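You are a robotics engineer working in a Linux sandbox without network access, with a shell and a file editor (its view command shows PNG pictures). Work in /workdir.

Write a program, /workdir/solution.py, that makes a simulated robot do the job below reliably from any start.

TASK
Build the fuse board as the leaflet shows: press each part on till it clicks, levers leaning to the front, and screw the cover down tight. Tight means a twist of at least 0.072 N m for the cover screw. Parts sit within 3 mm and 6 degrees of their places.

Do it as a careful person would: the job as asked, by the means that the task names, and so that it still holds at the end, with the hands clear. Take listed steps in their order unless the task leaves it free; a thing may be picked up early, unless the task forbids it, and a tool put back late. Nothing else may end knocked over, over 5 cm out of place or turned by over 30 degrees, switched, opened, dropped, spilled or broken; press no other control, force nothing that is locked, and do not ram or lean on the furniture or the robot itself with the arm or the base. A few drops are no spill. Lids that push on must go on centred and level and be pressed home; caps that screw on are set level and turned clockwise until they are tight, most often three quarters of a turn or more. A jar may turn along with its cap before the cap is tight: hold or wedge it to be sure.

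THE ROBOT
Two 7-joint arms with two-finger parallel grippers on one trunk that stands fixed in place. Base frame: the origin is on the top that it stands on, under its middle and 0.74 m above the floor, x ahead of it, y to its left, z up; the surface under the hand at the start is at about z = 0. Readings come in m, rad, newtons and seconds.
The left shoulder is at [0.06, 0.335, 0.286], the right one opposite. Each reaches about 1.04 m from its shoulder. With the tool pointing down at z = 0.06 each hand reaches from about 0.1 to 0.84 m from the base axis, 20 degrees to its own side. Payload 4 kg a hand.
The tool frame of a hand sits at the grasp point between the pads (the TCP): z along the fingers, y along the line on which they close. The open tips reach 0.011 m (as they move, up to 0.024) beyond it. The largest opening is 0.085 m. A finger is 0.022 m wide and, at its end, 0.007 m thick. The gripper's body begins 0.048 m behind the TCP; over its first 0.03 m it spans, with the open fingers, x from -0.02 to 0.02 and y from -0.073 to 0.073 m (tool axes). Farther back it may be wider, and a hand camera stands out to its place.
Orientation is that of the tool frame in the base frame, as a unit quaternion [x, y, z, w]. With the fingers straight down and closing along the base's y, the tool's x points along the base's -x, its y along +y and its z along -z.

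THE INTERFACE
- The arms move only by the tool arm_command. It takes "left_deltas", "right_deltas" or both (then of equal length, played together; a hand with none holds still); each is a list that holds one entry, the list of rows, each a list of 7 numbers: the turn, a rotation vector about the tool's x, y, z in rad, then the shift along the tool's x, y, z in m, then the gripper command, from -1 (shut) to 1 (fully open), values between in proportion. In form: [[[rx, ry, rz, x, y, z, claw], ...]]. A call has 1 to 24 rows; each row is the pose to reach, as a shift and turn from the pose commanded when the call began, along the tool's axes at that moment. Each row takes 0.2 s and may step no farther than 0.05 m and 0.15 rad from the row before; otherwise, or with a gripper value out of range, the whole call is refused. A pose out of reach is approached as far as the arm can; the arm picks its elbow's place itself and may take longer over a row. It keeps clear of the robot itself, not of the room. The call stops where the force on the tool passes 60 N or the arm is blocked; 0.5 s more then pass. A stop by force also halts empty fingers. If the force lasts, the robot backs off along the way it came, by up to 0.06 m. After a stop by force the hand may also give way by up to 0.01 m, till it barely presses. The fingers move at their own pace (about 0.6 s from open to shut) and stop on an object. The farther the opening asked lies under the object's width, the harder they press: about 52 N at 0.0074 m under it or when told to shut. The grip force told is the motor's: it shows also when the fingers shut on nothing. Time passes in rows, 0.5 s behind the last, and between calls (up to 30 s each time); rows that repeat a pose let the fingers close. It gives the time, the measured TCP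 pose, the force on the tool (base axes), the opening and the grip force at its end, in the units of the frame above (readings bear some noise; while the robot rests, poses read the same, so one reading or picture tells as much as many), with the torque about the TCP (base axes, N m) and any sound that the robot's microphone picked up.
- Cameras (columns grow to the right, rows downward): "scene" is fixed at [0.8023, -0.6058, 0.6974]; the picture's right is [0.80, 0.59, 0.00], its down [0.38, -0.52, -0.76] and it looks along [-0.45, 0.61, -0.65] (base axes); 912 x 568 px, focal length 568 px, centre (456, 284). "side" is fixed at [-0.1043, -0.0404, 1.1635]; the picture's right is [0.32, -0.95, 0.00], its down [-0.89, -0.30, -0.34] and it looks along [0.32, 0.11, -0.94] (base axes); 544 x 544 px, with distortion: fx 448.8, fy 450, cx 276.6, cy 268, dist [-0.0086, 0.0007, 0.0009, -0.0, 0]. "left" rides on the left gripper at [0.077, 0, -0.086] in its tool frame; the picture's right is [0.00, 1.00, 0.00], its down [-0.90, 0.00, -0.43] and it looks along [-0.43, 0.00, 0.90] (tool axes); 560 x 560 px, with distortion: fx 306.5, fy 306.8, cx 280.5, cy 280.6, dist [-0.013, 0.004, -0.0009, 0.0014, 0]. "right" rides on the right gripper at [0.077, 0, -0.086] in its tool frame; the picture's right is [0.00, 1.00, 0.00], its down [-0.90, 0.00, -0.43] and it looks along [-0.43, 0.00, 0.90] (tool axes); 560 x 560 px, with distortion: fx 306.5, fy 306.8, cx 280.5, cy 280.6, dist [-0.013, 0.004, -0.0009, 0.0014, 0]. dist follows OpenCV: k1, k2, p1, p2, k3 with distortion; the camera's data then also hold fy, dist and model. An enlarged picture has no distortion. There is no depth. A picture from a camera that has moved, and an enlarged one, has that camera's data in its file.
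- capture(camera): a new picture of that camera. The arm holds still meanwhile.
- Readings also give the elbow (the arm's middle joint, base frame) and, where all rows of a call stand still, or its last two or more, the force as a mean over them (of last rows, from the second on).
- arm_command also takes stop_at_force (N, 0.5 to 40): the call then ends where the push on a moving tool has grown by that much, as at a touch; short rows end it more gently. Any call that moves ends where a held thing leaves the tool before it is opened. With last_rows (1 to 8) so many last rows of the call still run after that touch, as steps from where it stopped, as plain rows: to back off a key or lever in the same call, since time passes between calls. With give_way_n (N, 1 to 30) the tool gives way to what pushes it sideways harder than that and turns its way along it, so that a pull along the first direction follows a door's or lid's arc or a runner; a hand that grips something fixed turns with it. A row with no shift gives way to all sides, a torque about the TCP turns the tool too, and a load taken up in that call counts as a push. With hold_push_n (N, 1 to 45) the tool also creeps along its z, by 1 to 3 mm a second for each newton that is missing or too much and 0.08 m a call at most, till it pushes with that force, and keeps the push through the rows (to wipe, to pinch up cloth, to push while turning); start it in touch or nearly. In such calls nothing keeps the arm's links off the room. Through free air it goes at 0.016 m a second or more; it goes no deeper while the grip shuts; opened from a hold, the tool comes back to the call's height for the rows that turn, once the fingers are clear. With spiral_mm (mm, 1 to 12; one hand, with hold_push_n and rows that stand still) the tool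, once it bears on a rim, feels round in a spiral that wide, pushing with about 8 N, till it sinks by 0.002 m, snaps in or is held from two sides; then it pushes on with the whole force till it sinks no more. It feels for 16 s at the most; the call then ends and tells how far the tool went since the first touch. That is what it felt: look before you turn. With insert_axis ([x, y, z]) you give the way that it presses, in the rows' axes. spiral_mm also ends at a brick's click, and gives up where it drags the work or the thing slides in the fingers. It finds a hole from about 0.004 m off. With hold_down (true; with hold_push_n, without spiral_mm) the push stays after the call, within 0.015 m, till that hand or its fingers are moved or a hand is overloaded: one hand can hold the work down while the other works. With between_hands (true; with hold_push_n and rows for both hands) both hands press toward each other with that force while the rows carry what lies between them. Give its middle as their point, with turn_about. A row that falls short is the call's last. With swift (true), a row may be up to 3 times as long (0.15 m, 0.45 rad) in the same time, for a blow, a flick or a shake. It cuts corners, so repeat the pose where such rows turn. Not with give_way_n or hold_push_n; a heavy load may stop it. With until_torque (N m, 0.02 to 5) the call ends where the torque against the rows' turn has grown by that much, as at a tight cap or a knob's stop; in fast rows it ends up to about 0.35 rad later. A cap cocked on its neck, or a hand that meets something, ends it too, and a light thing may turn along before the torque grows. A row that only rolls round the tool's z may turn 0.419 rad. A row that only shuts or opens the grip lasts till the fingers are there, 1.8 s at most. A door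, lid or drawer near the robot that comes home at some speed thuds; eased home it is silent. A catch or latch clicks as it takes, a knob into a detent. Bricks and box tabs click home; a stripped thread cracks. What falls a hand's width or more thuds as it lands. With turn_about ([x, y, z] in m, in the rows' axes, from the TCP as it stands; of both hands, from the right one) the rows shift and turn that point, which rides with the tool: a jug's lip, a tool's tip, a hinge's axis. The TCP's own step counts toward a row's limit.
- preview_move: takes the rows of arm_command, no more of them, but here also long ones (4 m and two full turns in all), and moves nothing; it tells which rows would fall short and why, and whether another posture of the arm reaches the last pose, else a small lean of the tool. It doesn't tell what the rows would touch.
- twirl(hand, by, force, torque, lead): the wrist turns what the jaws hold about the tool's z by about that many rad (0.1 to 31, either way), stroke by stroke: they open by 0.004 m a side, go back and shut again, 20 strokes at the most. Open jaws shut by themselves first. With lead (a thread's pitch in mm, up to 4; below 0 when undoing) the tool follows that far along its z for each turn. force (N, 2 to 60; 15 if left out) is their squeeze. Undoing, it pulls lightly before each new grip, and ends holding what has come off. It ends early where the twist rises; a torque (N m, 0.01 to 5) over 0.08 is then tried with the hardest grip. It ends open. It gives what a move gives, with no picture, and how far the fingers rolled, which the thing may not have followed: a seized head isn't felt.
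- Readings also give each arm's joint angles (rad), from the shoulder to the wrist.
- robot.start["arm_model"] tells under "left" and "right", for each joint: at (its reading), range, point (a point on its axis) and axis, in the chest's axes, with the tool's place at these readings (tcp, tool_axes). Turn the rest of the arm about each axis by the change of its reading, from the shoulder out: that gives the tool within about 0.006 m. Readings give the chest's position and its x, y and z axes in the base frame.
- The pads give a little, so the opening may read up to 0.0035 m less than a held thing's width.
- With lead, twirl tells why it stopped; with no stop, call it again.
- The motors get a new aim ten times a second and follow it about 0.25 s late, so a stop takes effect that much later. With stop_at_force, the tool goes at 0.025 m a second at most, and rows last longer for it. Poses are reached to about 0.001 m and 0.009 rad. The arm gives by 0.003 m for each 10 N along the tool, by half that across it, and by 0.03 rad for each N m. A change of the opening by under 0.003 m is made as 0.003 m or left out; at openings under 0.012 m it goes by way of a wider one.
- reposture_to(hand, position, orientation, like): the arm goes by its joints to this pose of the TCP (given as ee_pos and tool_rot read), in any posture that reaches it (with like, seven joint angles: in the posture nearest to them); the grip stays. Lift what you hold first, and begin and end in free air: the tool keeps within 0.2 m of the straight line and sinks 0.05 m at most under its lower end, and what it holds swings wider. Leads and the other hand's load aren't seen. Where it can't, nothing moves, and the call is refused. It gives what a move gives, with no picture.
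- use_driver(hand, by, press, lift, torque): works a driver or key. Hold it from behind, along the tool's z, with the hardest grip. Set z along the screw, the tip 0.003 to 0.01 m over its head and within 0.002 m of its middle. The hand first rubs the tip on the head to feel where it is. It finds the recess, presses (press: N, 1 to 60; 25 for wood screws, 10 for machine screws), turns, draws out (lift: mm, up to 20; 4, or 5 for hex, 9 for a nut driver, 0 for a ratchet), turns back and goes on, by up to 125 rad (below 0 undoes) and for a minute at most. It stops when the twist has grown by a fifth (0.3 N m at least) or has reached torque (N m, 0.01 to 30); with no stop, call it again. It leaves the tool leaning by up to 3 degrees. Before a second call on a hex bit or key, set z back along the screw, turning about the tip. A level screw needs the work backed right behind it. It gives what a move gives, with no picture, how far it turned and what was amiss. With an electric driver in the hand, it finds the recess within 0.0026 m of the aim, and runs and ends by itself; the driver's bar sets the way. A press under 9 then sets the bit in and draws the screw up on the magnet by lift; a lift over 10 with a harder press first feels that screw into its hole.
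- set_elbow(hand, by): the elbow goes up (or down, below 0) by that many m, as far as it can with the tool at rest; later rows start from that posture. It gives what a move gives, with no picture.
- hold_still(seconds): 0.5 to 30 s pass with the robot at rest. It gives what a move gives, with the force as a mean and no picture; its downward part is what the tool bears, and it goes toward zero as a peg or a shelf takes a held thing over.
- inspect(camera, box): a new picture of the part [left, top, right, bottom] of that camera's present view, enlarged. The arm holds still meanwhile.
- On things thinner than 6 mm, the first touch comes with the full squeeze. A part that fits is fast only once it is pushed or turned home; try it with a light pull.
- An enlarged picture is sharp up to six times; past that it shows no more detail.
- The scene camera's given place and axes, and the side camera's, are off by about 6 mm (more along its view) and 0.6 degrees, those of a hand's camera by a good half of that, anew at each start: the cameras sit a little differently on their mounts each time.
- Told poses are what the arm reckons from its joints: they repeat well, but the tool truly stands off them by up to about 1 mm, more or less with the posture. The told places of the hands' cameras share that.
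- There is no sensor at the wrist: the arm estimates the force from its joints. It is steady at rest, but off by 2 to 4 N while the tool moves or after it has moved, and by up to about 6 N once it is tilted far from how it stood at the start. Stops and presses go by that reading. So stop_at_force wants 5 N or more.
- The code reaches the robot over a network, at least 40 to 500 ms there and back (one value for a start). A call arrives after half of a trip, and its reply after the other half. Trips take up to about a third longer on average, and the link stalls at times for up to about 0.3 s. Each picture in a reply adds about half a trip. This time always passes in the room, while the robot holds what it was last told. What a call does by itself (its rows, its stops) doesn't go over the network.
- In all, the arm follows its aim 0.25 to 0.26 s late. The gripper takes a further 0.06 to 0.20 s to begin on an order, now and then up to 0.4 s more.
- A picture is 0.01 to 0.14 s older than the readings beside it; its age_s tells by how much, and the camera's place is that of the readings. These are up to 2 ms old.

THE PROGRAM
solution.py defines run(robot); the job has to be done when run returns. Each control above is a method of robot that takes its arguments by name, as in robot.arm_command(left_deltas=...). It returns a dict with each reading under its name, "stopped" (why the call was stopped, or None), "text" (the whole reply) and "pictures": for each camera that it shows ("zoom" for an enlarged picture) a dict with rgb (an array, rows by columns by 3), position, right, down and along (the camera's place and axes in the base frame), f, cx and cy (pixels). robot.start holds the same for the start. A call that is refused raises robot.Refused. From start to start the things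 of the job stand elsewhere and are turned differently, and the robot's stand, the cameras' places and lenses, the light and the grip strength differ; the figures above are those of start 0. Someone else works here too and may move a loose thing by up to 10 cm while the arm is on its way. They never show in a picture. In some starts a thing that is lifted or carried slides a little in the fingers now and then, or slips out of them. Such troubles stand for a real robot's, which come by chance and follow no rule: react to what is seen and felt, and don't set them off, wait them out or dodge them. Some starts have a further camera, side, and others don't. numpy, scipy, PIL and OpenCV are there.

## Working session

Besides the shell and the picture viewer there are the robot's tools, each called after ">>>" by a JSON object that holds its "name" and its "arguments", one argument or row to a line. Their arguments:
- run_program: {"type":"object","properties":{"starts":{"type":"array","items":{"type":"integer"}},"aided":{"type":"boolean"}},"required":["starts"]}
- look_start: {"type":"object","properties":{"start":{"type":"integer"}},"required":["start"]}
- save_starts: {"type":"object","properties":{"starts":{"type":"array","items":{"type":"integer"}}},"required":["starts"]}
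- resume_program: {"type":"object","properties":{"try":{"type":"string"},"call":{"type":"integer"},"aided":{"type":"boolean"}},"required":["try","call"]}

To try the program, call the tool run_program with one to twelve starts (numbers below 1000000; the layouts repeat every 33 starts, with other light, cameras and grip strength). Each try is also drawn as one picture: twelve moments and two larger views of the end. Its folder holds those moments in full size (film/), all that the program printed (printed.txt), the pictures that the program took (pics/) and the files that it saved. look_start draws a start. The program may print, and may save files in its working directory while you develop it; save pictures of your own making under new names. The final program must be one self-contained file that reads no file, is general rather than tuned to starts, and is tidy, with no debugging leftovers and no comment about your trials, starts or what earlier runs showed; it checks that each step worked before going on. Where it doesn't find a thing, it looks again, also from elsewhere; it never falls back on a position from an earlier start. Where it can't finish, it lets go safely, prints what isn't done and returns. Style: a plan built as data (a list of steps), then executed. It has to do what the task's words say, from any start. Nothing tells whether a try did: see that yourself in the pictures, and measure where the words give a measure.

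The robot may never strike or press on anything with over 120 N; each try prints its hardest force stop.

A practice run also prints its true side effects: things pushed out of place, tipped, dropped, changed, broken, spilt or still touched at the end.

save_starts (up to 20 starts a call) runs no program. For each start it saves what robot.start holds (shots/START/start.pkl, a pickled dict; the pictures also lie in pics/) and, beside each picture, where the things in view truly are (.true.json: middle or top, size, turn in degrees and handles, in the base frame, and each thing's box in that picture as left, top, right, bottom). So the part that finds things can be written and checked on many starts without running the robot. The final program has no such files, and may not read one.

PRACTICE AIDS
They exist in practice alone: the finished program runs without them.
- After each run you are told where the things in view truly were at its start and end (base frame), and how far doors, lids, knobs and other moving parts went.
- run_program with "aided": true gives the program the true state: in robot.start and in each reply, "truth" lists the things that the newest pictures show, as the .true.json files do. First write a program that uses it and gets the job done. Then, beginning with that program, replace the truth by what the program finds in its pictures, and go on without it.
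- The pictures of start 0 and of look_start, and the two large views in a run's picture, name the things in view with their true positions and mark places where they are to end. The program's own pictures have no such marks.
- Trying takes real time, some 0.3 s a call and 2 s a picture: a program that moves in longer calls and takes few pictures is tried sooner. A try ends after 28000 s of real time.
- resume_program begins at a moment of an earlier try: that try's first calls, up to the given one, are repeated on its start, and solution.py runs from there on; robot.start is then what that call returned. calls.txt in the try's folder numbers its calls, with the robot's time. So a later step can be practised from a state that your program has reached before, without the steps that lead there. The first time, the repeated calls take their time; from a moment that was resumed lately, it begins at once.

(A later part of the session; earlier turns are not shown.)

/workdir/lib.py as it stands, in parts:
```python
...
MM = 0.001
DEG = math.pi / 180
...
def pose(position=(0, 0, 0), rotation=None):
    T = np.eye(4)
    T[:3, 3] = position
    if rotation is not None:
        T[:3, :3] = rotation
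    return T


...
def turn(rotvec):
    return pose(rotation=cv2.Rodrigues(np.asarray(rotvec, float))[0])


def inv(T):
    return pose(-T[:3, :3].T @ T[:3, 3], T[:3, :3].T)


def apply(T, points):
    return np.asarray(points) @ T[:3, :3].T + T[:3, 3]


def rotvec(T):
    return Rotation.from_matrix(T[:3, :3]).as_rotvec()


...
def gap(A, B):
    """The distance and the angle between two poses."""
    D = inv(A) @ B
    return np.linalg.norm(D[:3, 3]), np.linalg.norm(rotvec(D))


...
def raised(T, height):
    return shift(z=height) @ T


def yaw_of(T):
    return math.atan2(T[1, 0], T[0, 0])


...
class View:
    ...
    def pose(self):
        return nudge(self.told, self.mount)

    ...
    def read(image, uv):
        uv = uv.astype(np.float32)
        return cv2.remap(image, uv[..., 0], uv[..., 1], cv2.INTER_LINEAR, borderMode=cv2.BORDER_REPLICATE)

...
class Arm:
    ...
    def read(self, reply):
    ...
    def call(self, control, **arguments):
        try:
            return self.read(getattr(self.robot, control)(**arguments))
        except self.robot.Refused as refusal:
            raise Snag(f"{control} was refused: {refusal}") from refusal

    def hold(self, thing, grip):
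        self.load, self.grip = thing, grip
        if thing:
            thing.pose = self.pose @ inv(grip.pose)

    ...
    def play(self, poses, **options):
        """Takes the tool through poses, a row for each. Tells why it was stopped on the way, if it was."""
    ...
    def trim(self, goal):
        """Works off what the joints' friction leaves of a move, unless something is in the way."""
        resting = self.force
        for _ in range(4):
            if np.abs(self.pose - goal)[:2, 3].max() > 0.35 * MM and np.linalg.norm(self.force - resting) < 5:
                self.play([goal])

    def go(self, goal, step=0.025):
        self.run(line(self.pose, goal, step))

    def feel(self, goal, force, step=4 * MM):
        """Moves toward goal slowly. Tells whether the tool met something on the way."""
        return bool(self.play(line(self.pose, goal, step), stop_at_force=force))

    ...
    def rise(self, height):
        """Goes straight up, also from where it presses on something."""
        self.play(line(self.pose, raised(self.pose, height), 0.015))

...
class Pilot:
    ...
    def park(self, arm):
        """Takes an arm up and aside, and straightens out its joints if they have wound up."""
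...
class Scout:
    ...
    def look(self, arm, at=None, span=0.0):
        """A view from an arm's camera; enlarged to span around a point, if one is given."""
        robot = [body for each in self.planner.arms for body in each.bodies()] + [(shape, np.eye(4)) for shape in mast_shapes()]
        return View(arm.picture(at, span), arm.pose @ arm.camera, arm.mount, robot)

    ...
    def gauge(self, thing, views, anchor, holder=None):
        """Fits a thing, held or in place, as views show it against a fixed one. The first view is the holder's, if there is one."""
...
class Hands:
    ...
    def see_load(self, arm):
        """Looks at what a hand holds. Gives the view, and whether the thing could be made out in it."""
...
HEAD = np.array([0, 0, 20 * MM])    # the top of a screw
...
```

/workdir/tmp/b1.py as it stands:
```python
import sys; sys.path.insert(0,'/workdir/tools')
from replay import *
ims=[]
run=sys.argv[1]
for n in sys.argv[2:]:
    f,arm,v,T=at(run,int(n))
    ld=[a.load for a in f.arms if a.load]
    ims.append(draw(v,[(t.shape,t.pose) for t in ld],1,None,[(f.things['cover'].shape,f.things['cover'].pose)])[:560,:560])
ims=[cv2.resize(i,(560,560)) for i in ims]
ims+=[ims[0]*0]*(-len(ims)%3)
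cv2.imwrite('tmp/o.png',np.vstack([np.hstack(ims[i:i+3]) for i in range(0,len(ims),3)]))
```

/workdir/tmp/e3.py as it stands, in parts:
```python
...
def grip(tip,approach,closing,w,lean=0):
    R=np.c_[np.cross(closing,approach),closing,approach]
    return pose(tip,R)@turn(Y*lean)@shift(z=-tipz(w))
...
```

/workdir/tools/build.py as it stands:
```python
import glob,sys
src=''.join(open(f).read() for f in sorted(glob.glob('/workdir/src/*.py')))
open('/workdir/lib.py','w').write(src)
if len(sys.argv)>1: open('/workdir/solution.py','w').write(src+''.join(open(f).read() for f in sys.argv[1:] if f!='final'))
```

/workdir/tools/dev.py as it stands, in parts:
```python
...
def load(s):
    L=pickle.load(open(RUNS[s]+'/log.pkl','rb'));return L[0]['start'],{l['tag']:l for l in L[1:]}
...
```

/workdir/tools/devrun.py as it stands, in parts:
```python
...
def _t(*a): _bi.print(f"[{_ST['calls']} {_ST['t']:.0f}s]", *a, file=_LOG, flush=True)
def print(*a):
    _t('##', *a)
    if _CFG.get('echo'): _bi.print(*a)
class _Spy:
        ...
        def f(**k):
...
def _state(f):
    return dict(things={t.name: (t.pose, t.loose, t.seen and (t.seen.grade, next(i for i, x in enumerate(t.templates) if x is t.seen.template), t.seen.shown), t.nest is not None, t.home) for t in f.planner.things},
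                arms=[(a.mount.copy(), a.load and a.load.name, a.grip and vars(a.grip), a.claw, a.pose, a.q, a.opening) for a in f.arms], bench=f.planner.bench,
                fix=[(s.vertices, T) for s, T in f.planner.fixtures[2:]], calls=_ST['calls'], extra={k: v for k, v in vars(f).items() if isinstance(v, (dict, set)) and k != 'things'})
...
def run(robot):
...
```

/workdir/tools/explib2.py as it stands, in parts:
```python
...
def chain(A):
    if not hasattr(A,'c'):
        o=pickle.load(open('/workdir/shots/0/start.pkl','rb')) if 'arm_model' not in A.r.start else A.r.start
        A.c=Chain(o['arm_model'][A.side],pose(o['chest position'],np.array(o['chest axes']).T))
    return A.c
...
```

```bash
cd /workdir; cut -c1-1300 runs/037_start0/trace.txt | grep -v '   look'; python tmp/b1.py 037_start0 5 6 7 8 9 10
```

```text
[153 0s]   in hand 0.2s screwdriver support 0.75 [-1.8  0.6  1.1] [-0.1  0.2  0.1]
[154 340s]   l mv 1  [314.4 307.2 274.4] F [-0.8  0.1  2.2] op 33.2 g 52.3
[155 341s]   l mv 1  [314.2 307.  274.1] F [-0.8  0.   2.2] op 33.2 g 51.5
[156 342s]   l mv 1  [313.7 307.9 273.8] F [-0.8 -0.1  1.7] op 33.2 g 51.9
[157 343s]   l mv 1  [314.3 306.8 274.8] F [0.1 0.  0.3] op 33.2 g 51.7
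[158 344s]   l mv 1  [313.4 307.8 273.5] F [ 0.7  0.  -0.4] op 33.2 g 51.8
[160 344s]   gauge 0.86 [ 0.8 -0.2 -0.2] [ 0. -0. -0.] anch [ 0.8 -0.2 -0.2] [-0.9  0.4  0.5] true [ 2.4  3.5 -0.7]
[160 344s] ## tip [-0.7 -0.6 17.8] [-0.4  0.1 57.3] {'name': 'green screwdriver', 'centre': [0.318, 0.306, 0.203], 'size': [0.204, 0.034, 0.031], 'yaw': -24.0, 'tilt': 86, 'foot_top_z': [0.1, 0.306], 'handles': [[0.314, 0.308, 0.259]]}
[161 346s]   l mv 1  [313.8 307.9 261.8] F [ 1.1 -0.2  1.5] op 33.2 g 52.1
[163 346s]   gauge 0.88 [ 1.1 -0.1 -0.2] [ 0. -0. -0.] anch [ 1.1 -0.1 -0.2] [-0.   0.8 -0. ] true [2.6 3.2 0.2]
[163 346s] ## tip [ 0.2 -1.3  5.9] [-0.6  0.4 57.3] {'name': 'green screwdriver', 'centre': [0.318, 0.306, 0.192], 'size': [0.204, 0.034, 0.031], 'yaw': -24.0, 'tilt': 86, 'foot_top_z': [0.089, 0.295], 'handles': [[0.314, 0.308, 0.248]]}
[164 348s]   l mv 1  [313.7 307.8 261.8] F [ 1.1 -0.2  1.5] op 33.2 g 51.6
[165 349s]   l mv 1  [313.8 307.8 261.8] F [ 1.1 -0.2  1.5] op 33.2 g 52.1
[166 350s]   l mv 1  [313.2 308.7 261.2] F [-0.4 -0.5  1.8] op 33.2 g 52.1
[167 351s]   l mv 1  [313.8 307.6 262.3] F [-0.8 -0.1  0.7] op 33.2 g 51.8
[168 352s]   l mv 1  [313.3 308.  261.7] F [-0.6 -0.3  0.1] op 33.2 g 52.1
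[170 352s]   gauge 0.88 [ 0.6 -0.1 -0.2] [-0. -0. -0.] anch [ 0.6 -0.1 -0.2] [-0.   0.5  0.1] true [ 2.8  3.8 -0.5]
[170 352s] ## tip [-0.4 -0.5  5.6] [-0.6  0.3 57.3] {'name': 'green screwdriver', 'centre': [0.318, 0.306, 0.191], 'size': [0.204, 0.034, 0.031], 'yaw': -24.0, 'tilt': 86, 'foot_top_z': [0.088, 0.294], 'handles': [[0.314, 0.308, 0.248]]}
[171 400s]   l use_driver 0 {'by': 60, 'press': 10, 'lift': 4, 'torque': 0.16} [310.5 307.9 251.1] F [-0.3 -0.4  3.7] op 33.2 g 51.9 q [-1.8 -0.7 -1.1  2.1 -0.6  1.4 -0.1] turned: 0.0 stopped: the bit has found no recess
[173 400s] ## truth [('cover screw', [0.315, 0.308, 0.074], -61.0), ('green screwdriver', [0.314, 0.314, 0.181], 69.0)]
[173 400s] ## time_s: 400.3 | left_ee_pos: [0.3105, 0.3079, 0.2511] | left_tool_rot: [0.872, 0.49, 0.008, -0.012] | left_ft_force: [-0.3, -0.4, 3.7] | left_mean force: [-0.42, -0.32, 4.91] | left_wrist_torque: [0.11, 0.08, 0.12] | left_opening: 0.0332 | left_gripper_force: 51.9 | left_joint angles: [-1.801, -0.717, -1.089, 2.093, -0.611, 1.433, -0.108] | left_elbow: [0.116, 0.0551, 0.5989] | right_ee_pos: [0.3232, 0.1634, 0.2346] | right_tool_rot: [0.033, 0.911, 0.405, 0.071] | right_ft_force: [1.3, 4.1, 0.3] | right_mean force: [1.32, 3.95, 0.29] | right_wrist_torque: [-0.26, 0.34, 0.29] | right_opening: 0.0851 | right_gripper_force: 0.1 | right_joint angles: [0.379, 0.435, -0.67, 2.089, 0.801, -0.113, 1.346] | right_elbow: [0.2241, -0.272, 0.6689] | chest position: [-0.0, -0.0001, 0.2857] | chest axes: [[1.0, 0.0, 0.0], [0.0, 1.0, 0.0], [0.0, 0.0, 1.0]] | turned: 0.0 | stopped: the bit has found no recess {'stopped': 'the bit has found no recess', 'time_s': 400.3, 'turned': 0.0}
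[174 447s]   l use_driver 0 {'by': 60, 'press': 10, 'lift': 4, 'torque': 0.16} [315.  322.7 253.9] F [ 0.7  0.9 -1.2] op 33.2 g 51.7 q [-1.  -0.1 -1.   2.1 -0.1  1.1  2.3] turned: 11.973
[176 447s] ## truth [('cover screw', [0.315, 0.308, 0.074], -59.0), ('green screwdriver', [0.313, 0.319, 0.184], -119.0)]
[176 447s] ## time_s: 447.1 | left_ee_pos: [0.315, 0.3227, 0.2539] | left_tool_rot: [-0.424, 0.906, 0.0, 0.0] | left_ft_force: [0.7, 0.9, -1.2] | left_wrist_torque: [-0.23, 0.15, 0.05] | left_opening: 0.0332 | left_gripper_force: 51.7 | left_joint angles: [-1.007, -0.068, -0.951, 2.079, -0.061, 1.105, 2.349] | left_elbow: [0.0351, 0.306, 0.705] | right_ee_pos: [0.3232, 0.1634, 0.2346] | right_tool_rot: [0.033, 0.911, 0.405, 0.071] | right_ft_force: [1.3, 3.9, 0.4] | right_wrist_torque: [-0.25, 0.33, 0.28] | right_opening: 0.0851 | right_gripper_force: 0.0 | right_joint angles: [0.379, 0.435, -0.67, 2.089, 0.801, -0.113, 1.344] | right_elbow: [0.2241, -0.272, 0.6689] | chest position: [-0.0, -0.0001, 0.2857] | chest axes: [[1.0, 0.0, 0.0], [0.0, 1.0, 0.0], [0.0, 0.0, 1.0]] | turned: 11.973 {'stopped': None, 'time_s': 447.1, 'turned': 11.973}
[177 488s]   l use_driver 0 {'by': 60, 'press': 10, 'lift': 4, 'torque': 0.25} [322.8 327.9 246.1] F [-0.4  0.2 -0.2] op 33.2 g 52.1 q [-1.8 -0.5 -1.2  2.1 -0.5  1.3  1.1] turned: 8.919 stopped: the bit has slid off the head
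[179 488s] ## truth [('cover screw', [0.315, 0.308, 0.074], -59.0), ('green screwdriver', [0.327, 0.329, 0.176], 7.0)]
[179 488s] ## time_s: 488.0 | left_ee_pos: [0.3228, 0.3279, 0.2461] | left_tool_rot: [0.989, -0.146, -0.001, -0.008] | left_ft_force: [-0.4, 0.2, -0.2] | left_wrist_torque: [0.01, -0.03, 0.16] | left_opening: 0.0332 | left_gripper_force: 52.1 | left_joint angles: [-1.815, -0.531, -1.243, 2.079, -0.511, 1.278, 1.068] | left_elbow: [0.103, 0.1161, 0.6458] | right_ee_pos: [0.3232, 0.1634, 0.2346] | right_tool_rot: [0.033, 0.911, 0.405, 0.071] | right_ft_force: [1.3, 3.6, 0.4] | right_wrist_torque: [-0.21, 0.32, 0.26] | right_opening: 0.0851 | right_gripper_force: 0.1 | right_joint angles: [0.379, 0.435, -0.67, 2.089, 0.801, -0.113, 1.344] | right_elbow: [0.2241, -0.272, 0.6689] | chest position: [-0.0, -0.0001, 0.2857] | chest axes: [[1.0, 0.0, 0.0], [0.0, 1.0, 0.0], [0.0, 0.0, 1.0]] | turned: 8.919 | stopped: the bit has slid off the head {'stopped': 'the bit has slid off the head', 'time_s': 488.0, 'turned': 8.919}
```

View /workdir/tmp/o.png

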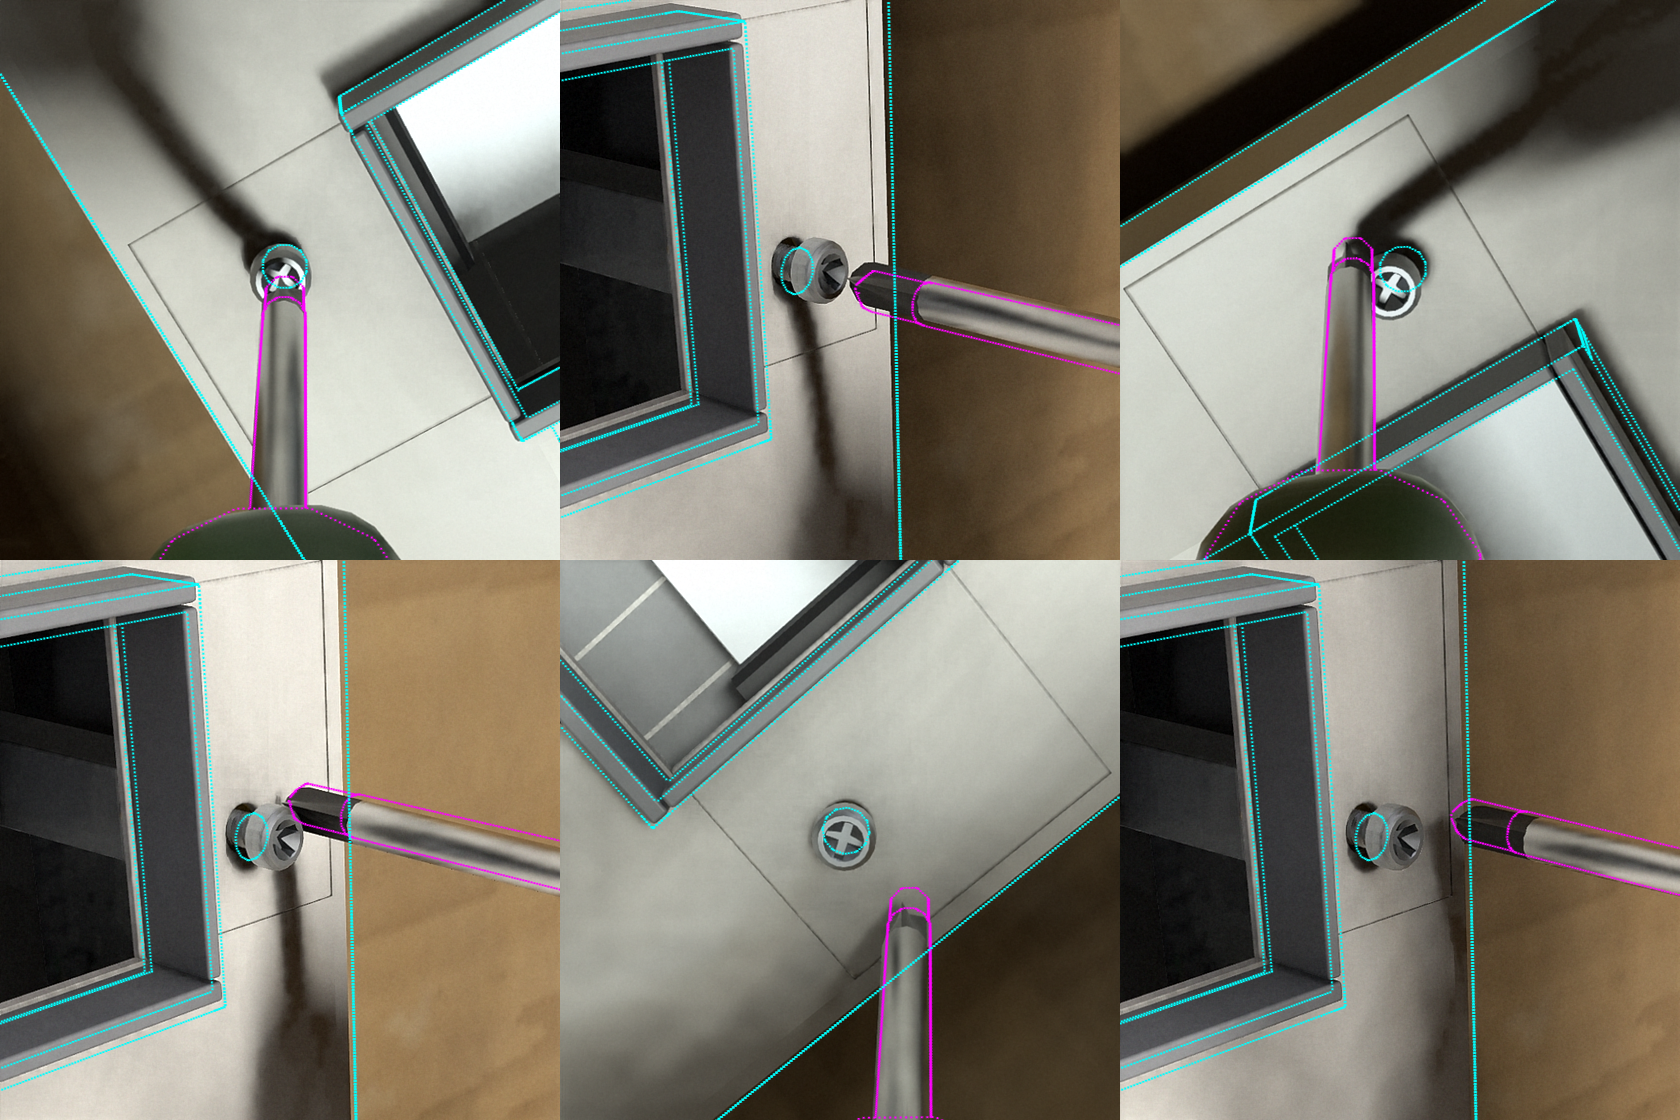

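View /workdir/runs/037_start0/film.png

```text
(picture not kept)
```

```bash
cd /workdir
cat > tmp/x9.py <<'E'

def experiment(f, robot):
    screw, driver = f.things['left screw'], f.things["screwdriver"]
    arm,helper=f.arms
    _t('## ranges', arm.chain.__dict__.get('low'), arm.chain.__dict__.get('high'), [j['range'] for j in f.arms[0].robot.start['arm_model']['left']['joints']] if 'joints' in f.arms[0].robot.start['arm_model']['left'] else '')
    arm.hold(driver,min(driver.grips, key=lambda g: np.dot(gap(g.pose, arm.grip.pose), (1, .03))))
    f.hands.see_load(arm)
    head=apply(screw.pose,HEAD); base=pose(head)@turn(Z*yaw_of(driver.pose))
    def tool(h,roll): return raised(base@turn(-Z*roll*DEG),h*MM)@arm.grip.pose
    def see(tag,keep=False):
        g=arm.grip; before=driver.pose
        seen=f.scout.gauge(driver,[f.scout.look(a,head+0.004*Z,0.04) for a in (arm,helper)],screw,arm)
        _t('##',tag,'tip',(seen.pose[:3,3]-head)*1000,'told',(before[:3,3]-head)*1000,'in tool',inv(arm.grip.pose)[:3,3]*1000,'axis',seen.pose[:2,2]/DEG,[(t['centre'][2],t['yaw']) for t in _ST['truth'].values() if 'cover screw' in t['name']])
        if not keep: arm.hold(driver,g)
    arm.go(tool(20,0)); see('top',True)
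    arm.go(tool(6,0)); see('0',True)
    for roll in (90,-90,0):
        arm.go(tool(6,roll)); see(roll); _t('## q',arm.q)
    arm.go(tool(4,-90)); arm.trim(tool(4,-90)); see('over')
    rest=arm.force
    arm.feel(tool(-8,-90),5,1.5*MM); see('touch')
    def log(o): _t('## z %.1f'%((driver.pose[2,3]-head[2])*1000),'F',arm.force-rest,'T',np.round(o['left_wrist_torque'],2).tolist(),'q',arm.q)
    def strokes(poses,**k):
        steps=[inv(arm.pose)@T for T in poses]
        return arm.call('arm_command',left_deltas=[[[*rotvec(s).tolist(),*s[:3,3].tolist(),-1] for s in steps]],**k)
    log(strokes([arm.pose]*4,hold_push_n=10)); see('pressed')
    for roll in range(-75,91,15):
        h=(driver.pose[2,3]-head[2])*1000
        log(strokes([tool(h,roll-7.5),tool(h,roll),tool(h,roll)],hold_push_n=10))
        if roll%45==0: see(roll)
E
python tools/build.py tools/devrun.py tmp/x9.py; sed -n 1,40p src/b_chain.py
```

```text
# ---------------------------------------------------------------- kinematics of one arm

SWIVELS = np.array([0, 20, -20, 40, -40, 60, -60, 80, -80]) * DEG
LIMIT_MARGIN = 0.06


def spin(axis, angles):
    """Rotation matrices about one axis, for an array of angles."""
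    K = np.cross(np.eye(3), axis)
    angles = np.asarray(angles)[..., None, None]
    return np.eye(3) + np.sin(angles) * K + (1 - np.cos(angles)) * K @ K


def wrap(angles):
    return (angles + math.pi) % (2 * math.pi) - math.pi


def ball_joint(R):
    """The angles about z, y and z that make up R."""
    return np.stack([np.arctan2(R[..., 1, 2], R[..., 0, 2]), np.arccos(np.clip(R[..., 2, 2], -1, 1)),
                     np.arctan2(R[..., 2, 1], -R[..., 2, 0])], -1)


class Chain:
    """The joints of an arm, re-based on the upright posture in which all of them read zero."""

    def __init__(self, model, chest):
        self.limits = np.array(model["range"])
        self.points, self.axes = apply(chest, model["point"]), unit(model["axis"]) @ chest[:3, :3].T
        self.tip = chest @ pose(model["tcp"], Rotation.from_matrix(np.array(model["tool_axes"]).T).as_matrix())
        upright = self.links(-np.array(model["at"]))
        self.points = np.array([apply(T, p) for T, p in zip(upright, self.points)])
        self.axes = np.array([T[:3, :3] @ a for T, a in zip(upright, self.axes)])
        self.tip = upright[6] @ self.tip
        self.signs = np.sign(self.axes[np.arange(7), [2, 1, 2, 1, 2, 1, 2]])
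        self.shoulder = np.array([*self.points[0, :2], self.points[1, 2]])
        self.upper, self.fore, self.hand = np.diff([*self.points[[1, 3, 5], 2], self.tip[2, 3]])
```

>>> {"name": "resume_program", "arguments": {
  "try": "036_start0",
  "call": 152,
  "aided": true
}}

```text
start 0: the program ran to its end; ended at 358 s after 13 calls; force stops 0; side effects: cu driver is still touched; picture: runs/038_start0/film.png
truly, at the start (base frame, m): fuse board cover middle [0.384, 0.505, 0.025], turned 88.0 degrees; blank module middle [0.442, -0.008, 0.036], turned -65.0 degrees; green breaker middle [0.142, -0.018, 0.041], turned -115.0 degrees; yellow breaker middle [0.206, -0.271, 0.041], turned -95.0 degrees; grey breaker middle [0.24, -0.212, 0.041], turned -66.0 degrees; blue breaker middle [0.255, -0.07, 0.041], turned -110.0 degrees; purple breaker middle [0.279, -0.138, 0.041], turned -84.0 degrees; earth leakage trip middle [0.479, -0.109, 0.018], turned -103.0 degrees; surge module middle [0.431, -0.243, 0.037], turned -104.0 degrees; main isolator middle [0.451, -0.336, 0.018], turned -152.0 degrees; busbar middle [0.157, 0.599, 0.01], turned -113.0 degrees; green terminal bar middle [0.267, -0.368, 0.008], turned -2.0 degrees; blue terminal bar middle [0.016, -0.146, 0.008], turned -44.0 degrees; cover screw middle [0.225, 0.442, 0.016], turned -90.0 degrees; cover screw middle [0.225, 0.398, 0.016], turned -90.0 degrees; green screwdriver middle [0.478, 0.198, 0.015], turned -91.0 degrees
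truly, at the end (base frame, m): fuse board cover middle [0.316, 0.185, 0.065], turned -90.0 degrees; blank module middle [0.442, -0.008, 0.036], turned -65.0 degrees; green breaker middle [0.142, -0.018, 0.041], turned -115.0 degrees; yellow breaker middle [0.206, -0.271, 0.041], turned -95.0 degrees; grey breaker middle [0.24, -0.212, 0.041], turned -66.0 degrees; blue breaker middle [0.255, -0.07, 0.041], turned -110.0 degrees; purple breaker middle [0.279, -0.138, 0.041], turned -84.0 degrees; earth leakage trip middle [0.479, -0.109, 0.018], turned -103.0 degrees; surge module middle [0.431, -0.243, 0.037], turned -104.0 degrees; main isolator middle [0.451, -0.336, 0.018], turned -152.0 degrees; busbar middle [0.157, 0.599, 0.01], turned -113.0 degrees; green terminal bar middle [0.267, -0.368, 0.008], turned -2.0 degrees; blue terminal bar middle [0.016, -0.146, 0.008], turned -44.0 degrees; cover screw middle [0.315, 0.062, 0.074], turned 166.0 degrees; cover screw middle [0.315, 0.308, 0.074], turned -60.0 degrees; green screwdriver middle [0.313, 0.312, 0.191], turned 91.0 degrees
CRASH
```

```bash
cd /workdir; cut -c1-260 runs/038_start0/trace.txt | grep -v '   look'; sed -n 40,112p src/b_chain.py; python - <<'E'
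import pickle,numpy as np
print(np.round(pickle.load(open('/workdir/runs/038_start0/start.pkl','rb'))['arm_model']['left']['range'],2).tolist())
E
```

```text
[152 0s] ## ranges None None 
[153 0s]   in hand 0.2s screwdriver support 0.75 [-1.7  0.6  1.2] [-0.1  0.1  0.1]
[154 340s]   l mv 1  [314.9 308.7 274.2] F [-0.9  0.   2.4] op 33.2 g 51.7
[156 340s]   gauge 0.87 [ 0.8 -0.2 -0.2] [ 0. -0. -0.] anch [ 0.8 -0.2 -0.2] [0.  0.5 0.1] true [ 2.5  2.1 -2.2]
[156 340s] ## top tip [-0.6 -0.8 20.3] told [-0.6  0.3 20.1] in tool [  1.8  -0.7 170. ] axis [0.3 0.3] [(0.074, -60.0)]
[157 343s]   l mv 1  [313.5 307.9 259.7] F [-1.1 -0.1  1.5] op 33.2 g 51.9
[159 343s]   gauge 0.88 [ 0.8 -0.2 -0.1] [ 0. -0.  0.] anch [ 0.8 -0.2 -0.1] [-0.1  0.8  0. ] true [ 1.8  2.7 -0. ]
[159 343s] ## 0 tip [ 0.8 -2.3  4.2] told [ 0.7 -1.1  6. ] in tool [  2.3  -0.6 171.7] axis [-0.8  0.7] [(0.074, -60.0)]
[160 348s]   l mv 15  [315.1 308.8 261.7] F [-0.4 -1.   0.1] op 33.2 g 52.1 q [ 0.5 -0.1  0.4  2.1  0.   1.1  1.9]
[161 348s]   l mv 1  [315.  308.9 260.7] F [-0.4 -0.7  0.4] op 33.2 g 51.6
[163 348s]   gauge 0.87 [ 0.3 -0.8 -0.2] [-0. -0. -0.] anch [ 0.3 -0.9 -0.2] [0.  0.5 0.1] true [ 3.5 -3.  -1.2]
[163 348s] ## 90 tip [-0.7 -0.7  5.3] told [0.7 0.4 5.3] in tool [  3.4  -0.5 171.4] axis [0.1 0.5] [(0.074, -60.0)]
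[163 348s] ## q [ 0.5 -0.1  0.4  2.1  0.1  1.1  1.9]
[164 354s]   l mv 15  [316.2 308.4 260.6] F [0.1 0.6 0.3] op 33.2 g 51.5 q [ 1.5 -0.3  1.1  2.1  0.3  1.2  3.1]
[165 357s]   l mv 15  [314.3 306.  261.3] F [ 0.1 -0.3 -0.3] op 33.2 g 51.9 q [ 2.5 -1.3  0.7  2.1  0.8  2.1  3.1] left hand out of reach, approached as far as the arm can: row 14 (row 14: joint 6, 7 at its end (1 is at the shoulder); short by 0.002 m and 0.12
[165 357s] ## CRASH Traceback (most recent call last):
  File "solution.py", line 2153, in run
    if 'exp' in _CFG: return experiment(f, robot)
                             ~~~~~~~~~~^^^^^^^^^^
  File "solution.py", line 2183, in experiment
    arm.go(tool(6,roll)); see(roll); _t('## q',arm.q)
    ~~~~~~^^^^^^^^^^^^^^
  File "solution.py", line 987, in go
    self.run(line(self.pose, goal, step))
    ~~~~~~~~^^^^^^^^^^^^^^^^^^^^^^^^^^^^^
  File "solution.py", line 974, in run
    raise Snag(f"the {self.side} arm was stopped: {stopped}")
<run_path>.Snag: the left arm was stopped: it fell short

[165 357s] ## cpu 3 wall 28 mem 259

    def links(self, q):
        """How each link is displaced from the upright posture."""
        T = np.tile(np.eye(4), (*q.shape, 1, 1))
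        for i, (point, axis) in enumerate(zip(self.points, self.axes)):
            R = spin(axis, q[..., i])
            T[..., i, :3, :3], T[..., i, :3, 3] = R, point - R @ point
            if i:
                T[..., i, :, :] = T[..., i - 1, :, :] @ T[..., i, :, :]
        return T

    def tool(self, q):
        return self.links(q)[..., 6, :, :] @ self.tip

    def step(self, q, goal):
        """The least joint motion that takes the tool to a nearby goal."""
        links = self.links(q)
        T = links[..., 6, :, :] @ self.tip
        axes = np.einsum("...ijk,ik->...ij", links[..., :3, :3], self.axes)
        points = np.einsum("...ijk,ik->...ij", links[..., :3, :3], self.points) + links[..., :3, 3]
        J = np.concatenate([np.cross(axes, T[..., None, :3, 3] - points), axes], -1)
        error = np.concatenate([goal[..., :3, 3] - T[..., :3, 3],
                                np.cross(T[..., :3, :3], goal[..., :3, :3], axis=-2).sum(-1) / 2], -1)
        return q + (J @ np.linalg.solve(np.swapaxes(J, -1, -2) @ J + 1e-5 * np.eye(6), error[..., None]))[..., 0]

    def room(self, q):
        """How far the joint nearest to its end is from it."""
        return np.minimum(q - self.limits[:, 0], self.limits[:, 1] - q).min(-1)

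    def follow(self, q, poses):
        """The postures that the arm takes along a dense list of poses, or None where it can't follow."""
        postures = []
        for T in poses:
            ahead = self.step(self.step(q, T), T)
            if np.abs(ahead - q).max() > 0.45 or self.room(ahead) < min(LIMIT_MARGIN, self.room(q) - 1e-3):
                return None
            postures.append(q := ahead)
        postures = np.array(postures)
        return postures if np.abs(self.tool(postures) - poses).max() < 2e-3 else None

    def postures(self, goals):
        """For each goal, postures with the elbow swung to several sides, and how awkward each one is."""
        R = goals[:, None, :3, :3] @ self.tip[:3, :3].T
        reach = goals[:, None, :3, 3] - self.hand * goals[:, None, :3, 2] - self.shoulder
        length = np.linalg.norm(reach, axis=-1, keepdims=True)
        ahead = reach / length
        side = unit(np.cross(Z, ahead))
        out = np.cos(SWIVELS)[:, None] * np.cross(ahead, side) + np.sin(SWIVELS)[:, None] * side
        rise = np.clip((self.upper ** 2 + length ** 2 - self.fore ** 2) / (2 * self.upper * length), -1, 1)
        upper = rise * ahead + np.sqrt(1 - rise ** 2) * out
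        hinge = np.cross(out, ahead)
        frame = np.stack([np.cross(hinge, upper), hinge, upper], -1)
        bend = np.arccos(np.clip((length ** 2 - self.upper ** 2 - self.fore ** 2) / (2 * self.upper * self.fore), -1, 1))
        wrist = np.swapaxes(frame @ spin(Y, bend[..., 0]), -1, -2) @ R
        q = np.concatenate([ball_joint(frame), np.broadcast_to(bend, (*frame.shape[:2], 1)), ball_joint(wrist)], -1)
        for joint in (1, 5):
            flipped = q.copy()
            flipped[..., joint] *= -1
            flipped[..., [joint - 1, joint + 1]] += math.pi
            q = np.concatenate([q, flipped], 1)
        q = wrap(q * self.signs)
        return q, np.where((self.room(q) > 2 * LIMIT_MARGIN) & (bend[..., 0] > 0.3), self.strain(q), np.inf)

    def strain(self, q):
        """A cost for joints near their ends, for a twisted upper arm or forearm, and for a long or sideways reach."""
        room = np.minimum(q - self.limits[:, 0], self.limits[:, 1] - q)
        return (4 * (np.clip(0.5 - room, 0, None) ** 2).sum(-1) + 0.4 * q[..., 2] ** 2 + 0.15 * q[..., 4] ** 2
                + 2 * np.clip(1 - q[..., 3], 0, None) ** 2 + np.clip(np.abs(q[..., 0]) - 0.9, 0, None) ** 2)

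    def settle(self, q, goal):
        for _ in range(4):
            q = self.step(q, goal)
        return q
[[-3.05, 3.05], [-2.2, 2.2], [-3.05, 3.05], [0.03, 2.53], [-3.05, 3.05], [-2.04, 2.04], [-3.05, 3.05]]
```

```bash
cd /workdir; python - <<'E'
s=open('tmp/x9.py').read()
s=s.replace('''    for roll in (90,-90,0):
        arm.go(tool(6,roll)); see(roll); _t('## q',arm.q)
''','''    arm.go(tool(6,-90)); see(-90); _t('## q',arm.q)
''')
s='\n'.join(l for l in s.split('\n') if 'ranges' not in l)
open('tmp/x9.py','w').write(s)
E
python tools/build.py tools/devrun.py tmp/x9.py
```

```text
(no output)
```

>>> {"name": "resume_program", "arguments": {
  "try": "036_start0",
  "call": 152,
  "aided": true
}}

```text
start 0: the program ran to its end; ended at 382 s after 44 calls; force stops 0; side effects: cu driver is still touched; picture: runs/039_start0/film.png
truly, at the start (base frame, m): fuse board cover middle [0.384, 0.505, 0.025], turned 88.0 degrees; blank module middle [0.442, -0.008, 0.036], turned -65.0 degrees; green breaker middle [0.142, -0.018, 0.041], turned -115.0 degrees; yellow breaker middle [0.206, -0.271, 0.041], turned -95.0 degrees; grey breaker middle [0.24, -0.212, 0.041], turned -66.0 degrees; blue breaker middle [0.255, -0.07, 0.041], turned -110.0 degrees; purple breaker middle [0.279, -0.138, 0.041], turned -84.0 degrees; earth leakage trip middle [0.479, -0.109, 0.018], turned -103.0 degrees; surge module middle [0.431, -0.243, 0.037], turned -104.0 degrees; main isolator middle [0.451, -0.336, 0.018], turned -152.0 degrees; busbar middle [0.157, 0.599, 0.01], turned -113.0 degrees; green terminal bar middle [0.267, -0.368, 0.008], turned -2.0 degrees; blue terminal bar middle [0.016, -0.146, 0.008], turned -44.0 degrees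; cover screw middle [0.225, 0.442, 0.016], turned -90.0 degrees; cover screw middle [0.225, 0.398, 0.016], turned -90.0 degrees; green screwdriver middle [0.478, 0.198, 0.015], turned -91.0 degrees
truly, at the end (base frame, m): fuse board cover middle [0.316, 0.185, 0.065], turned -90.0 degrees; blank module middle [0.442, -0.008, 0.036], turned -65.0 degrees; green breaker middle [0.142, -0.018, 0.041], turned -115.0 degrees; yellow breaker middle [0.206, -0.271, 0.041], turned -95.0 degrees; grey breaker middle [0.24, -0.212, 0.041], turned -66.0 degrees; blue breaker middle [0.255, -0.07, 0.041], turned -110.0 degrees; purple breaker middle [0.279, -0.138, 0.041], turned -84.0 degrees; earth leakage trip middle [0.479, -0.109, 0.018], turned -103.0 degrees; surge module middle [0.431, -0.243, 0.037], turned -104.0 degrees; main isolator middle [0.451, -0.336, 0.018], turned -152.0 degrees; busbar middle [0.157, 0.599, 0.01], turned -113.0 degrees; green terminal bar middle [0.267, -0.368, 0.008], turned -2.0 degrees; blue terminal bar middle [0.016, -0.146, 0.008], turned -44.0 degrees; cover screw middle [0.315, 0.062, 0.074], turned 166.0 degrees; cover screw middle [0.315, 0.308, 0.074], turned 130.0 degrees; green screwdriver middle [0.313, 0.305, 0.184], turned -110.0 degrees
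```

```bash
cd /workdir; cut -c1-200 runs/039_start0/trace.txt | grep -v '   look' | grep -v gauge | grep -v hold_push
```

```text
[153 0s]   in hand 0.2s screwdriver support 0.75 [-1.8  0.6  1.2] [-0.1  0.2  0.1]
[154 340s]   l mv 1  [313.8 308.3 274.3] F [-0.8 -0.1  1.9] op 33.2 g 51.7
[156 340s] ## top tip [-0.5 -2.6 20.4] told [-0.7 -1.  20.3] in tool [  1.9  -0.8 170. ] axis [-0.1  0.6] [(0.074, -60.0)]
[157 342s]   l mv 1  [314.6 308.3 259.4] F [-1.1 -0.3  1.9] op 33.2 g 51.9
[159 342s] ## 0 tip [-0.5  0.4  2.8] told [-0.   1.5  5.6] in tool [  1.4  -0.6 172.6] axis [-0.1 -0.1] [(0.074, -60.0)]
[160 347s]   l mv 15  [317.  307.4 262.5] F [-0.5 -0.3  0.1] op 33.2 g 52.1 q [ 0.3 -0.1  0.2  2.1  0.   1.1 -1. ]
[161 348s]   l mv 1  [316.5 308.3 262.7] F [0.  0.  0.9] op 33.2 g 51.6
[163 348s] ## -90 tip [ 0.3 -0.1  7.6] told [ 0.  -0.1  6.3] in tool [  1.5  -1.2 171.2] axis [ 0.3 -0.4] [(0.074, -60.0)]
[163 348s] ## q [ 0.3 -0.1  0.2  2.1  0.   1.1 -1.1]
[164 350s]   l mv 1  [316.4 308.2 259.8] F [-0.8  0.   1.3] op 33.2 g 51.9
[165 351s]   l mv 1  [316.9 307.1 261. ] F [-0.5  0.7  0.3] op 33.2 g 51.4
[166 352s]   l mv 1  [317.4 308.8 260.5] F [-1.1 -1.2  0.7] op 33.2 g 52.1
[167 353s]   l mv 1  [316.3 308.2 259.7] F [ 0.3 -0.2  0.6] op 33.2 g 51.8
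[168 354s]   l mv 1  [317.1 307.1 260.7] F [-0.7 -0.5  0.5] op 33.2 g 52.4
[170 354s] ## over tip [-0.1 -0.7  1.7] told [-0.2  0.2  4.4] in tool [  0.8  -0.9 175.2] axis [ 0.4 -0.9] [(0.074, -60.0)]
[171 358s]   l mv 9 {'stop_at_force': 5} [316.6 308.4 254.8] F [-0.9 -0.8  0.7] op 33.2 g 52.5 stopped in row 7 (left hand): the force on the tool changed by as much as was asked; the commanded pose n
[173 358s] ## touch tip [-0.5 -0.5 -1.4] told [-0.9 -0.2 -1.5] in tool [  1.4  -0.9 172.3] axis [ 0.5 -0. ] [(0.074, -60.0)]
[174 360s] ## z -1.5 F [-2.1  0.9  9.3] T [0.19, 0.14, 0.16] q [ 0.3 -0.   0.2  2.1  0.   1.1 -1.1]
[176 360s] ## pressed tip [-0.2 -0.4 -1.4] told [-1.1 -0.7 -1.5] in tool [  1.7  -0.7 172.3] axis [ 0.8 -0.1] [(0.074, -60.0)]
[177 363s] ## z -1.5 F [-0.9  0.7 11.5] T [0.05, 0.55, 0.22] q [ 0.3 -0.1  0.2  2.1  0.   1.1 -0.9]
[178 364s] ## z -1.5 F [-0.9  0.8  8.2] T [0.08, 0.31, 0.01] q [ 0.3 -0.1  0.3  2.1  0.   1.1 -0.6]
[179 365s] ## z -1.5 F [-2.5  1.2  7.6] T [0.09, 0.25, 0.08] q [ 0.4 -0.1  0.3  2.1  0.   1.1 -0.4]
[181 365s] ## -45 tip [ 0.1 -0.1 -2.6] told [-0.7  0.6 -1.5] in tool [  1.6  -0.8 173.5] axis [ 0.  -0.6] [(0.074, -103.0)]
[182 368s] ## z -1.6 F [-2.3  0.3  8.2] T [0.07, 0.25, 0.14] q [ 0.4 -0.1  0.3  2.1  0.   1.1 -0.1]
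[183 369s] ## z -1.5 F [-1.5  1.4 10.6] T [0.18, 0.49, 0.07] q [ 0.4 -0.1  0.3  2.1  0.   1.1  0.2]
[184 370s] ## z -1.6 F [-2.   1.6 11.9] T [-0.04, 0.33, 0.14] q [ 0.4 -0.1  0.3  2.1  0.   1.1  0.4]
[186 370s] ## 0 tip [-0.9  0.3 -1.8] told [ 1.  -0.8 -1.6] in tool [ -1.1  -1.1 172.7] axis [ 0.4 -0.5] [(0.074, -146.0)]
[187 373s] ## z -1.6 F [-1.7  0.  10.1] T [-0.07, 0.22, 0.21] q [ 0.4 -0.1  0.3  2.1  0.   1.1  0.7]
[188 374s] ## z -1.6 F [ 0.  -1.8  8.8] T [-0.11, 0.09, 0.19] q [ 0.4 -0.1  0.3  2.1  0.   1.1  0.9]
[189 376s] ## z -1.7 F [-0.8 -2.1  9.2] T [-0.01, 0.18, 0.19] q [ 0.4 -0.1  0.3  2.1  0.   1.1  1.2]
[191 376s] ## 45 tip [-0.3  0.1 -2. ] told [ 0.3 -0.6 -1.7] in tool [ -0.2  -0.9 172.8] axis [-0.3 -0.4] [(0.074, 172.0)]
[192 378s] ## z -1.7 F [-1.2 -1.  12.1] T [-0.32, 0.18, 0.1] q [ 0.4 -0.1  0.3  2.1  0.   1.1  1.4]
[193 380s] ## z -1.9 F [-0.3 -1.7  8. ] T [-0.41, -0.08, 0.08] q [ 0.4 -0.1  0.3  2.1  0.   1.1  1.7]
[194 381s] ## z -1.9 F [-0.7 -1.7 10.1] T [-0.26, 0.1, 0.15] q [ 0.5 -0.1  0.3  2.1  0.   1.1  2. ]
[196 381s] ## 90 tip [-0.4 -0.4 -1.4] told [ 0.2  0.3 -1.9] in tool [  2.1  -0.7 172. ] axis [-0.2 -0.1] [(0.074, 130.0)]
```

```bash
cd /workdir; cat > tmp/x9.py <<'E'

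def experiment(f, robot):
    screw, driver = f.things['left screw'], f.things["screwdriver"]
    arm,helper=f.arms
    arm.hold(driver,min(driver.grips, key=lambda g: np.dot(gap(g.pose, arm.grip.pose), (1, .03))))
    f.hands.see_load(arm)
    head=apply(screw.pose,HEAD); base=pose(head)@turn(Z*yaw_of(driver.pose))
    def tool(h,roll): return raised(base@turn(-Z*roll*DEG),h*MM)@arm.grip.pose
    def see(tag,keep=False):
        g=arm.grip; before=driver.pose
        seen=f.scout.gauge(driver,[f.scout.look(a,head+0.004*Z,0.04) for a in (arm,helper)],screw,arm)
        _t('##',tag,'tip',(seen.pose[:3,3]-head)*1000,'told',(before[:3,3]-head)*1000,'in tool',inv(arm.grip.pose)[:3,3]*1000,'axis',seen.pose[:2,2]/DEG,[(t['centre'][2],t['yaw']) for t in _ST['truth'].values() if 'cover screw' in t['name']])
        if not keep: arm.hold(driver,g)
    def yaw():
        f.scout.look(arm,head,0.04); return [(t['centre'][2],t['yaw']) for t in _ST['truth'].values() if 'cover screw' in t['name']]
    arm.go(tool(20,0)); see('top',True)
    arm.go(tool(6,0)); see('0',True)
    f.pilot.park(helper)
    R0=-160
    arm.go(tool(6,R0)); _t('## q',arm.q)
    last={}
    old=arm.read
    def read(o): last.update(o); return old(o)
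    arm.read=read
    def z(): return (driver.pose[2,3]-head[2])*1000
    def log(tag): _t('##',tag,'tip',(driver.pose[:2,3]-head[:2])*1000,'z %.2f'%z(),'F',arm.force-rest,'T',np.round(last['left_wrist_torque'],2).tolist(),'q7 %.2f'%arm.q[6],arm.heard,last['stopped'] and last['stopped'][:60])
    def rolls(deg): return [driver.pose@turn(-Z*a*DEG)@arm.grip.pose for a in np.linspace(0,deg,math.ceil(abs(deg)/7)+1)[1:]]
    h=0
    for k in range(9):
        arm.go(tool(h+4,R0)); rest=arm.force; log('over')
        arm.feel(tool(h-6,R0),5,1.5*MM); log('touch')
        arm.play([arm.pose]*3,hold_push_n=10); log('pressed'); z0=z()
        if k==7: _pk.dump(_state(f), open('state18.pkl','wb')); _t('## state18')
        for d in ([135,135] if k<6 else [27]*10):
            arm.play(rolls(d),hold_push_n=10); log(d)
        _t('## stroke',k,'%.2f'%(z()-z0),yaw()); h=z()+1.5
        arm.rise(6*MM)
        arm.run(rolls(-270))
E
python tools/build.py tools/devrun.py tmp/x9.py
```

```text
(no output)
```

>>> {"name": "resume_program", "arguments": {
  "try": "036_start0",
  "call": 152,
  "aided": true
}}

```text
start 0: the program ran to its end; ended at 625 s after 147 calls; force stops 0; side effects: cu driver is still touched; picture: runs/040_start0/film.png
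truly, at the start (base frame, m): fuse board cover middle [0.384, 0.505, 0.025], turned 88.0 degrees; blank module middle [0.442, -0.008, 0.036], turned -65.0 degrees; green breaker middle [0.142, -0.018, 0.041], turned -115.0 degrees; yellow breaker middle [0.206, -0.271, 0.041], turned -95.0 degrees; grey breaker middle [0.24, -0.212, 0.041], turned -66.0 degrees; blue breaker middle [0.255, -0.07, 0.041], turned -110.0 degrees; purple breaker middle [0.279, -0.138, 0.041], turned -84.0 degrees; earth leakage trip middle [0.479, -0.109, 0.018], turned -103.0 degrees; surge module middle [0.431, -0.243, 0.037], turned -104.0 degrees; main isolator middle [0.451, -0.336, 0.018], turned -152.0 degrees; busbar middle [0.157, 0.599, 0.01], turned -113.0 degrees; green terminal bar middle [0.267, -0.368, 0.008], turned -2.0 degrees; blue terminal bar middle [0.016, -0.146, 0.008], turned -44.0 degrees; cover screw middle [0.225, 0.442, 0.016], turned -90.0 degrees; cover screw middle [0.225, 0.398, 0.016], turned -90.0 degrees; green screwdriver middle [0.478, 0.198, 0.015], turned -91.0 degrees
truly, at the end (base frame, m): fuse board cover middle [0.316, 0.185, 0.065], turned -90.0 degrees; blank module middle [0.442, -0.008, 0.036], turned -65.0 degrees; green breaker middle [0.142, -0.018, 0.041], turned -115.0 degrees; yellow breaker middle [0.206, -0.271, 0.041], turned -95.0 degrees; grey breaker middle [0.24, -0.212, 0.041], turned -66.0 degrees; blue breaker middle [0.255, -0.07, 0.041], turned -110.0 degrees; purple breaker middle [0.279, -0.138, 0.041], turned -84.0 degrees; earth leakage trip middle [0.479, -0.109, 0.018], turned -103.0 degrees; surge module middle [0.431, -0.243, 0.037], turned -104.0 degrees; main isolator middle [0.451, -0.336, 0.018],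 turned -152.0 degrees; busbar middle [0.157, 0.599, 0.01], turned -113.0 degrees; green terminal bar middle [0.267, -0.368, 0.008], turned -2.0 degrees; blue terminal bar middle [0.016, -0.146, 0.008], turned -44.0 degrees; cover screw middle [0.315, 0.062, 0.074], turned 166.0 degrees; cover screw middle [0.315, 0.308, 0.07], turned -48.0 degrees; green screwdriver middle [0.314, 0.312, 0.179], turned 136.0 degrees
```

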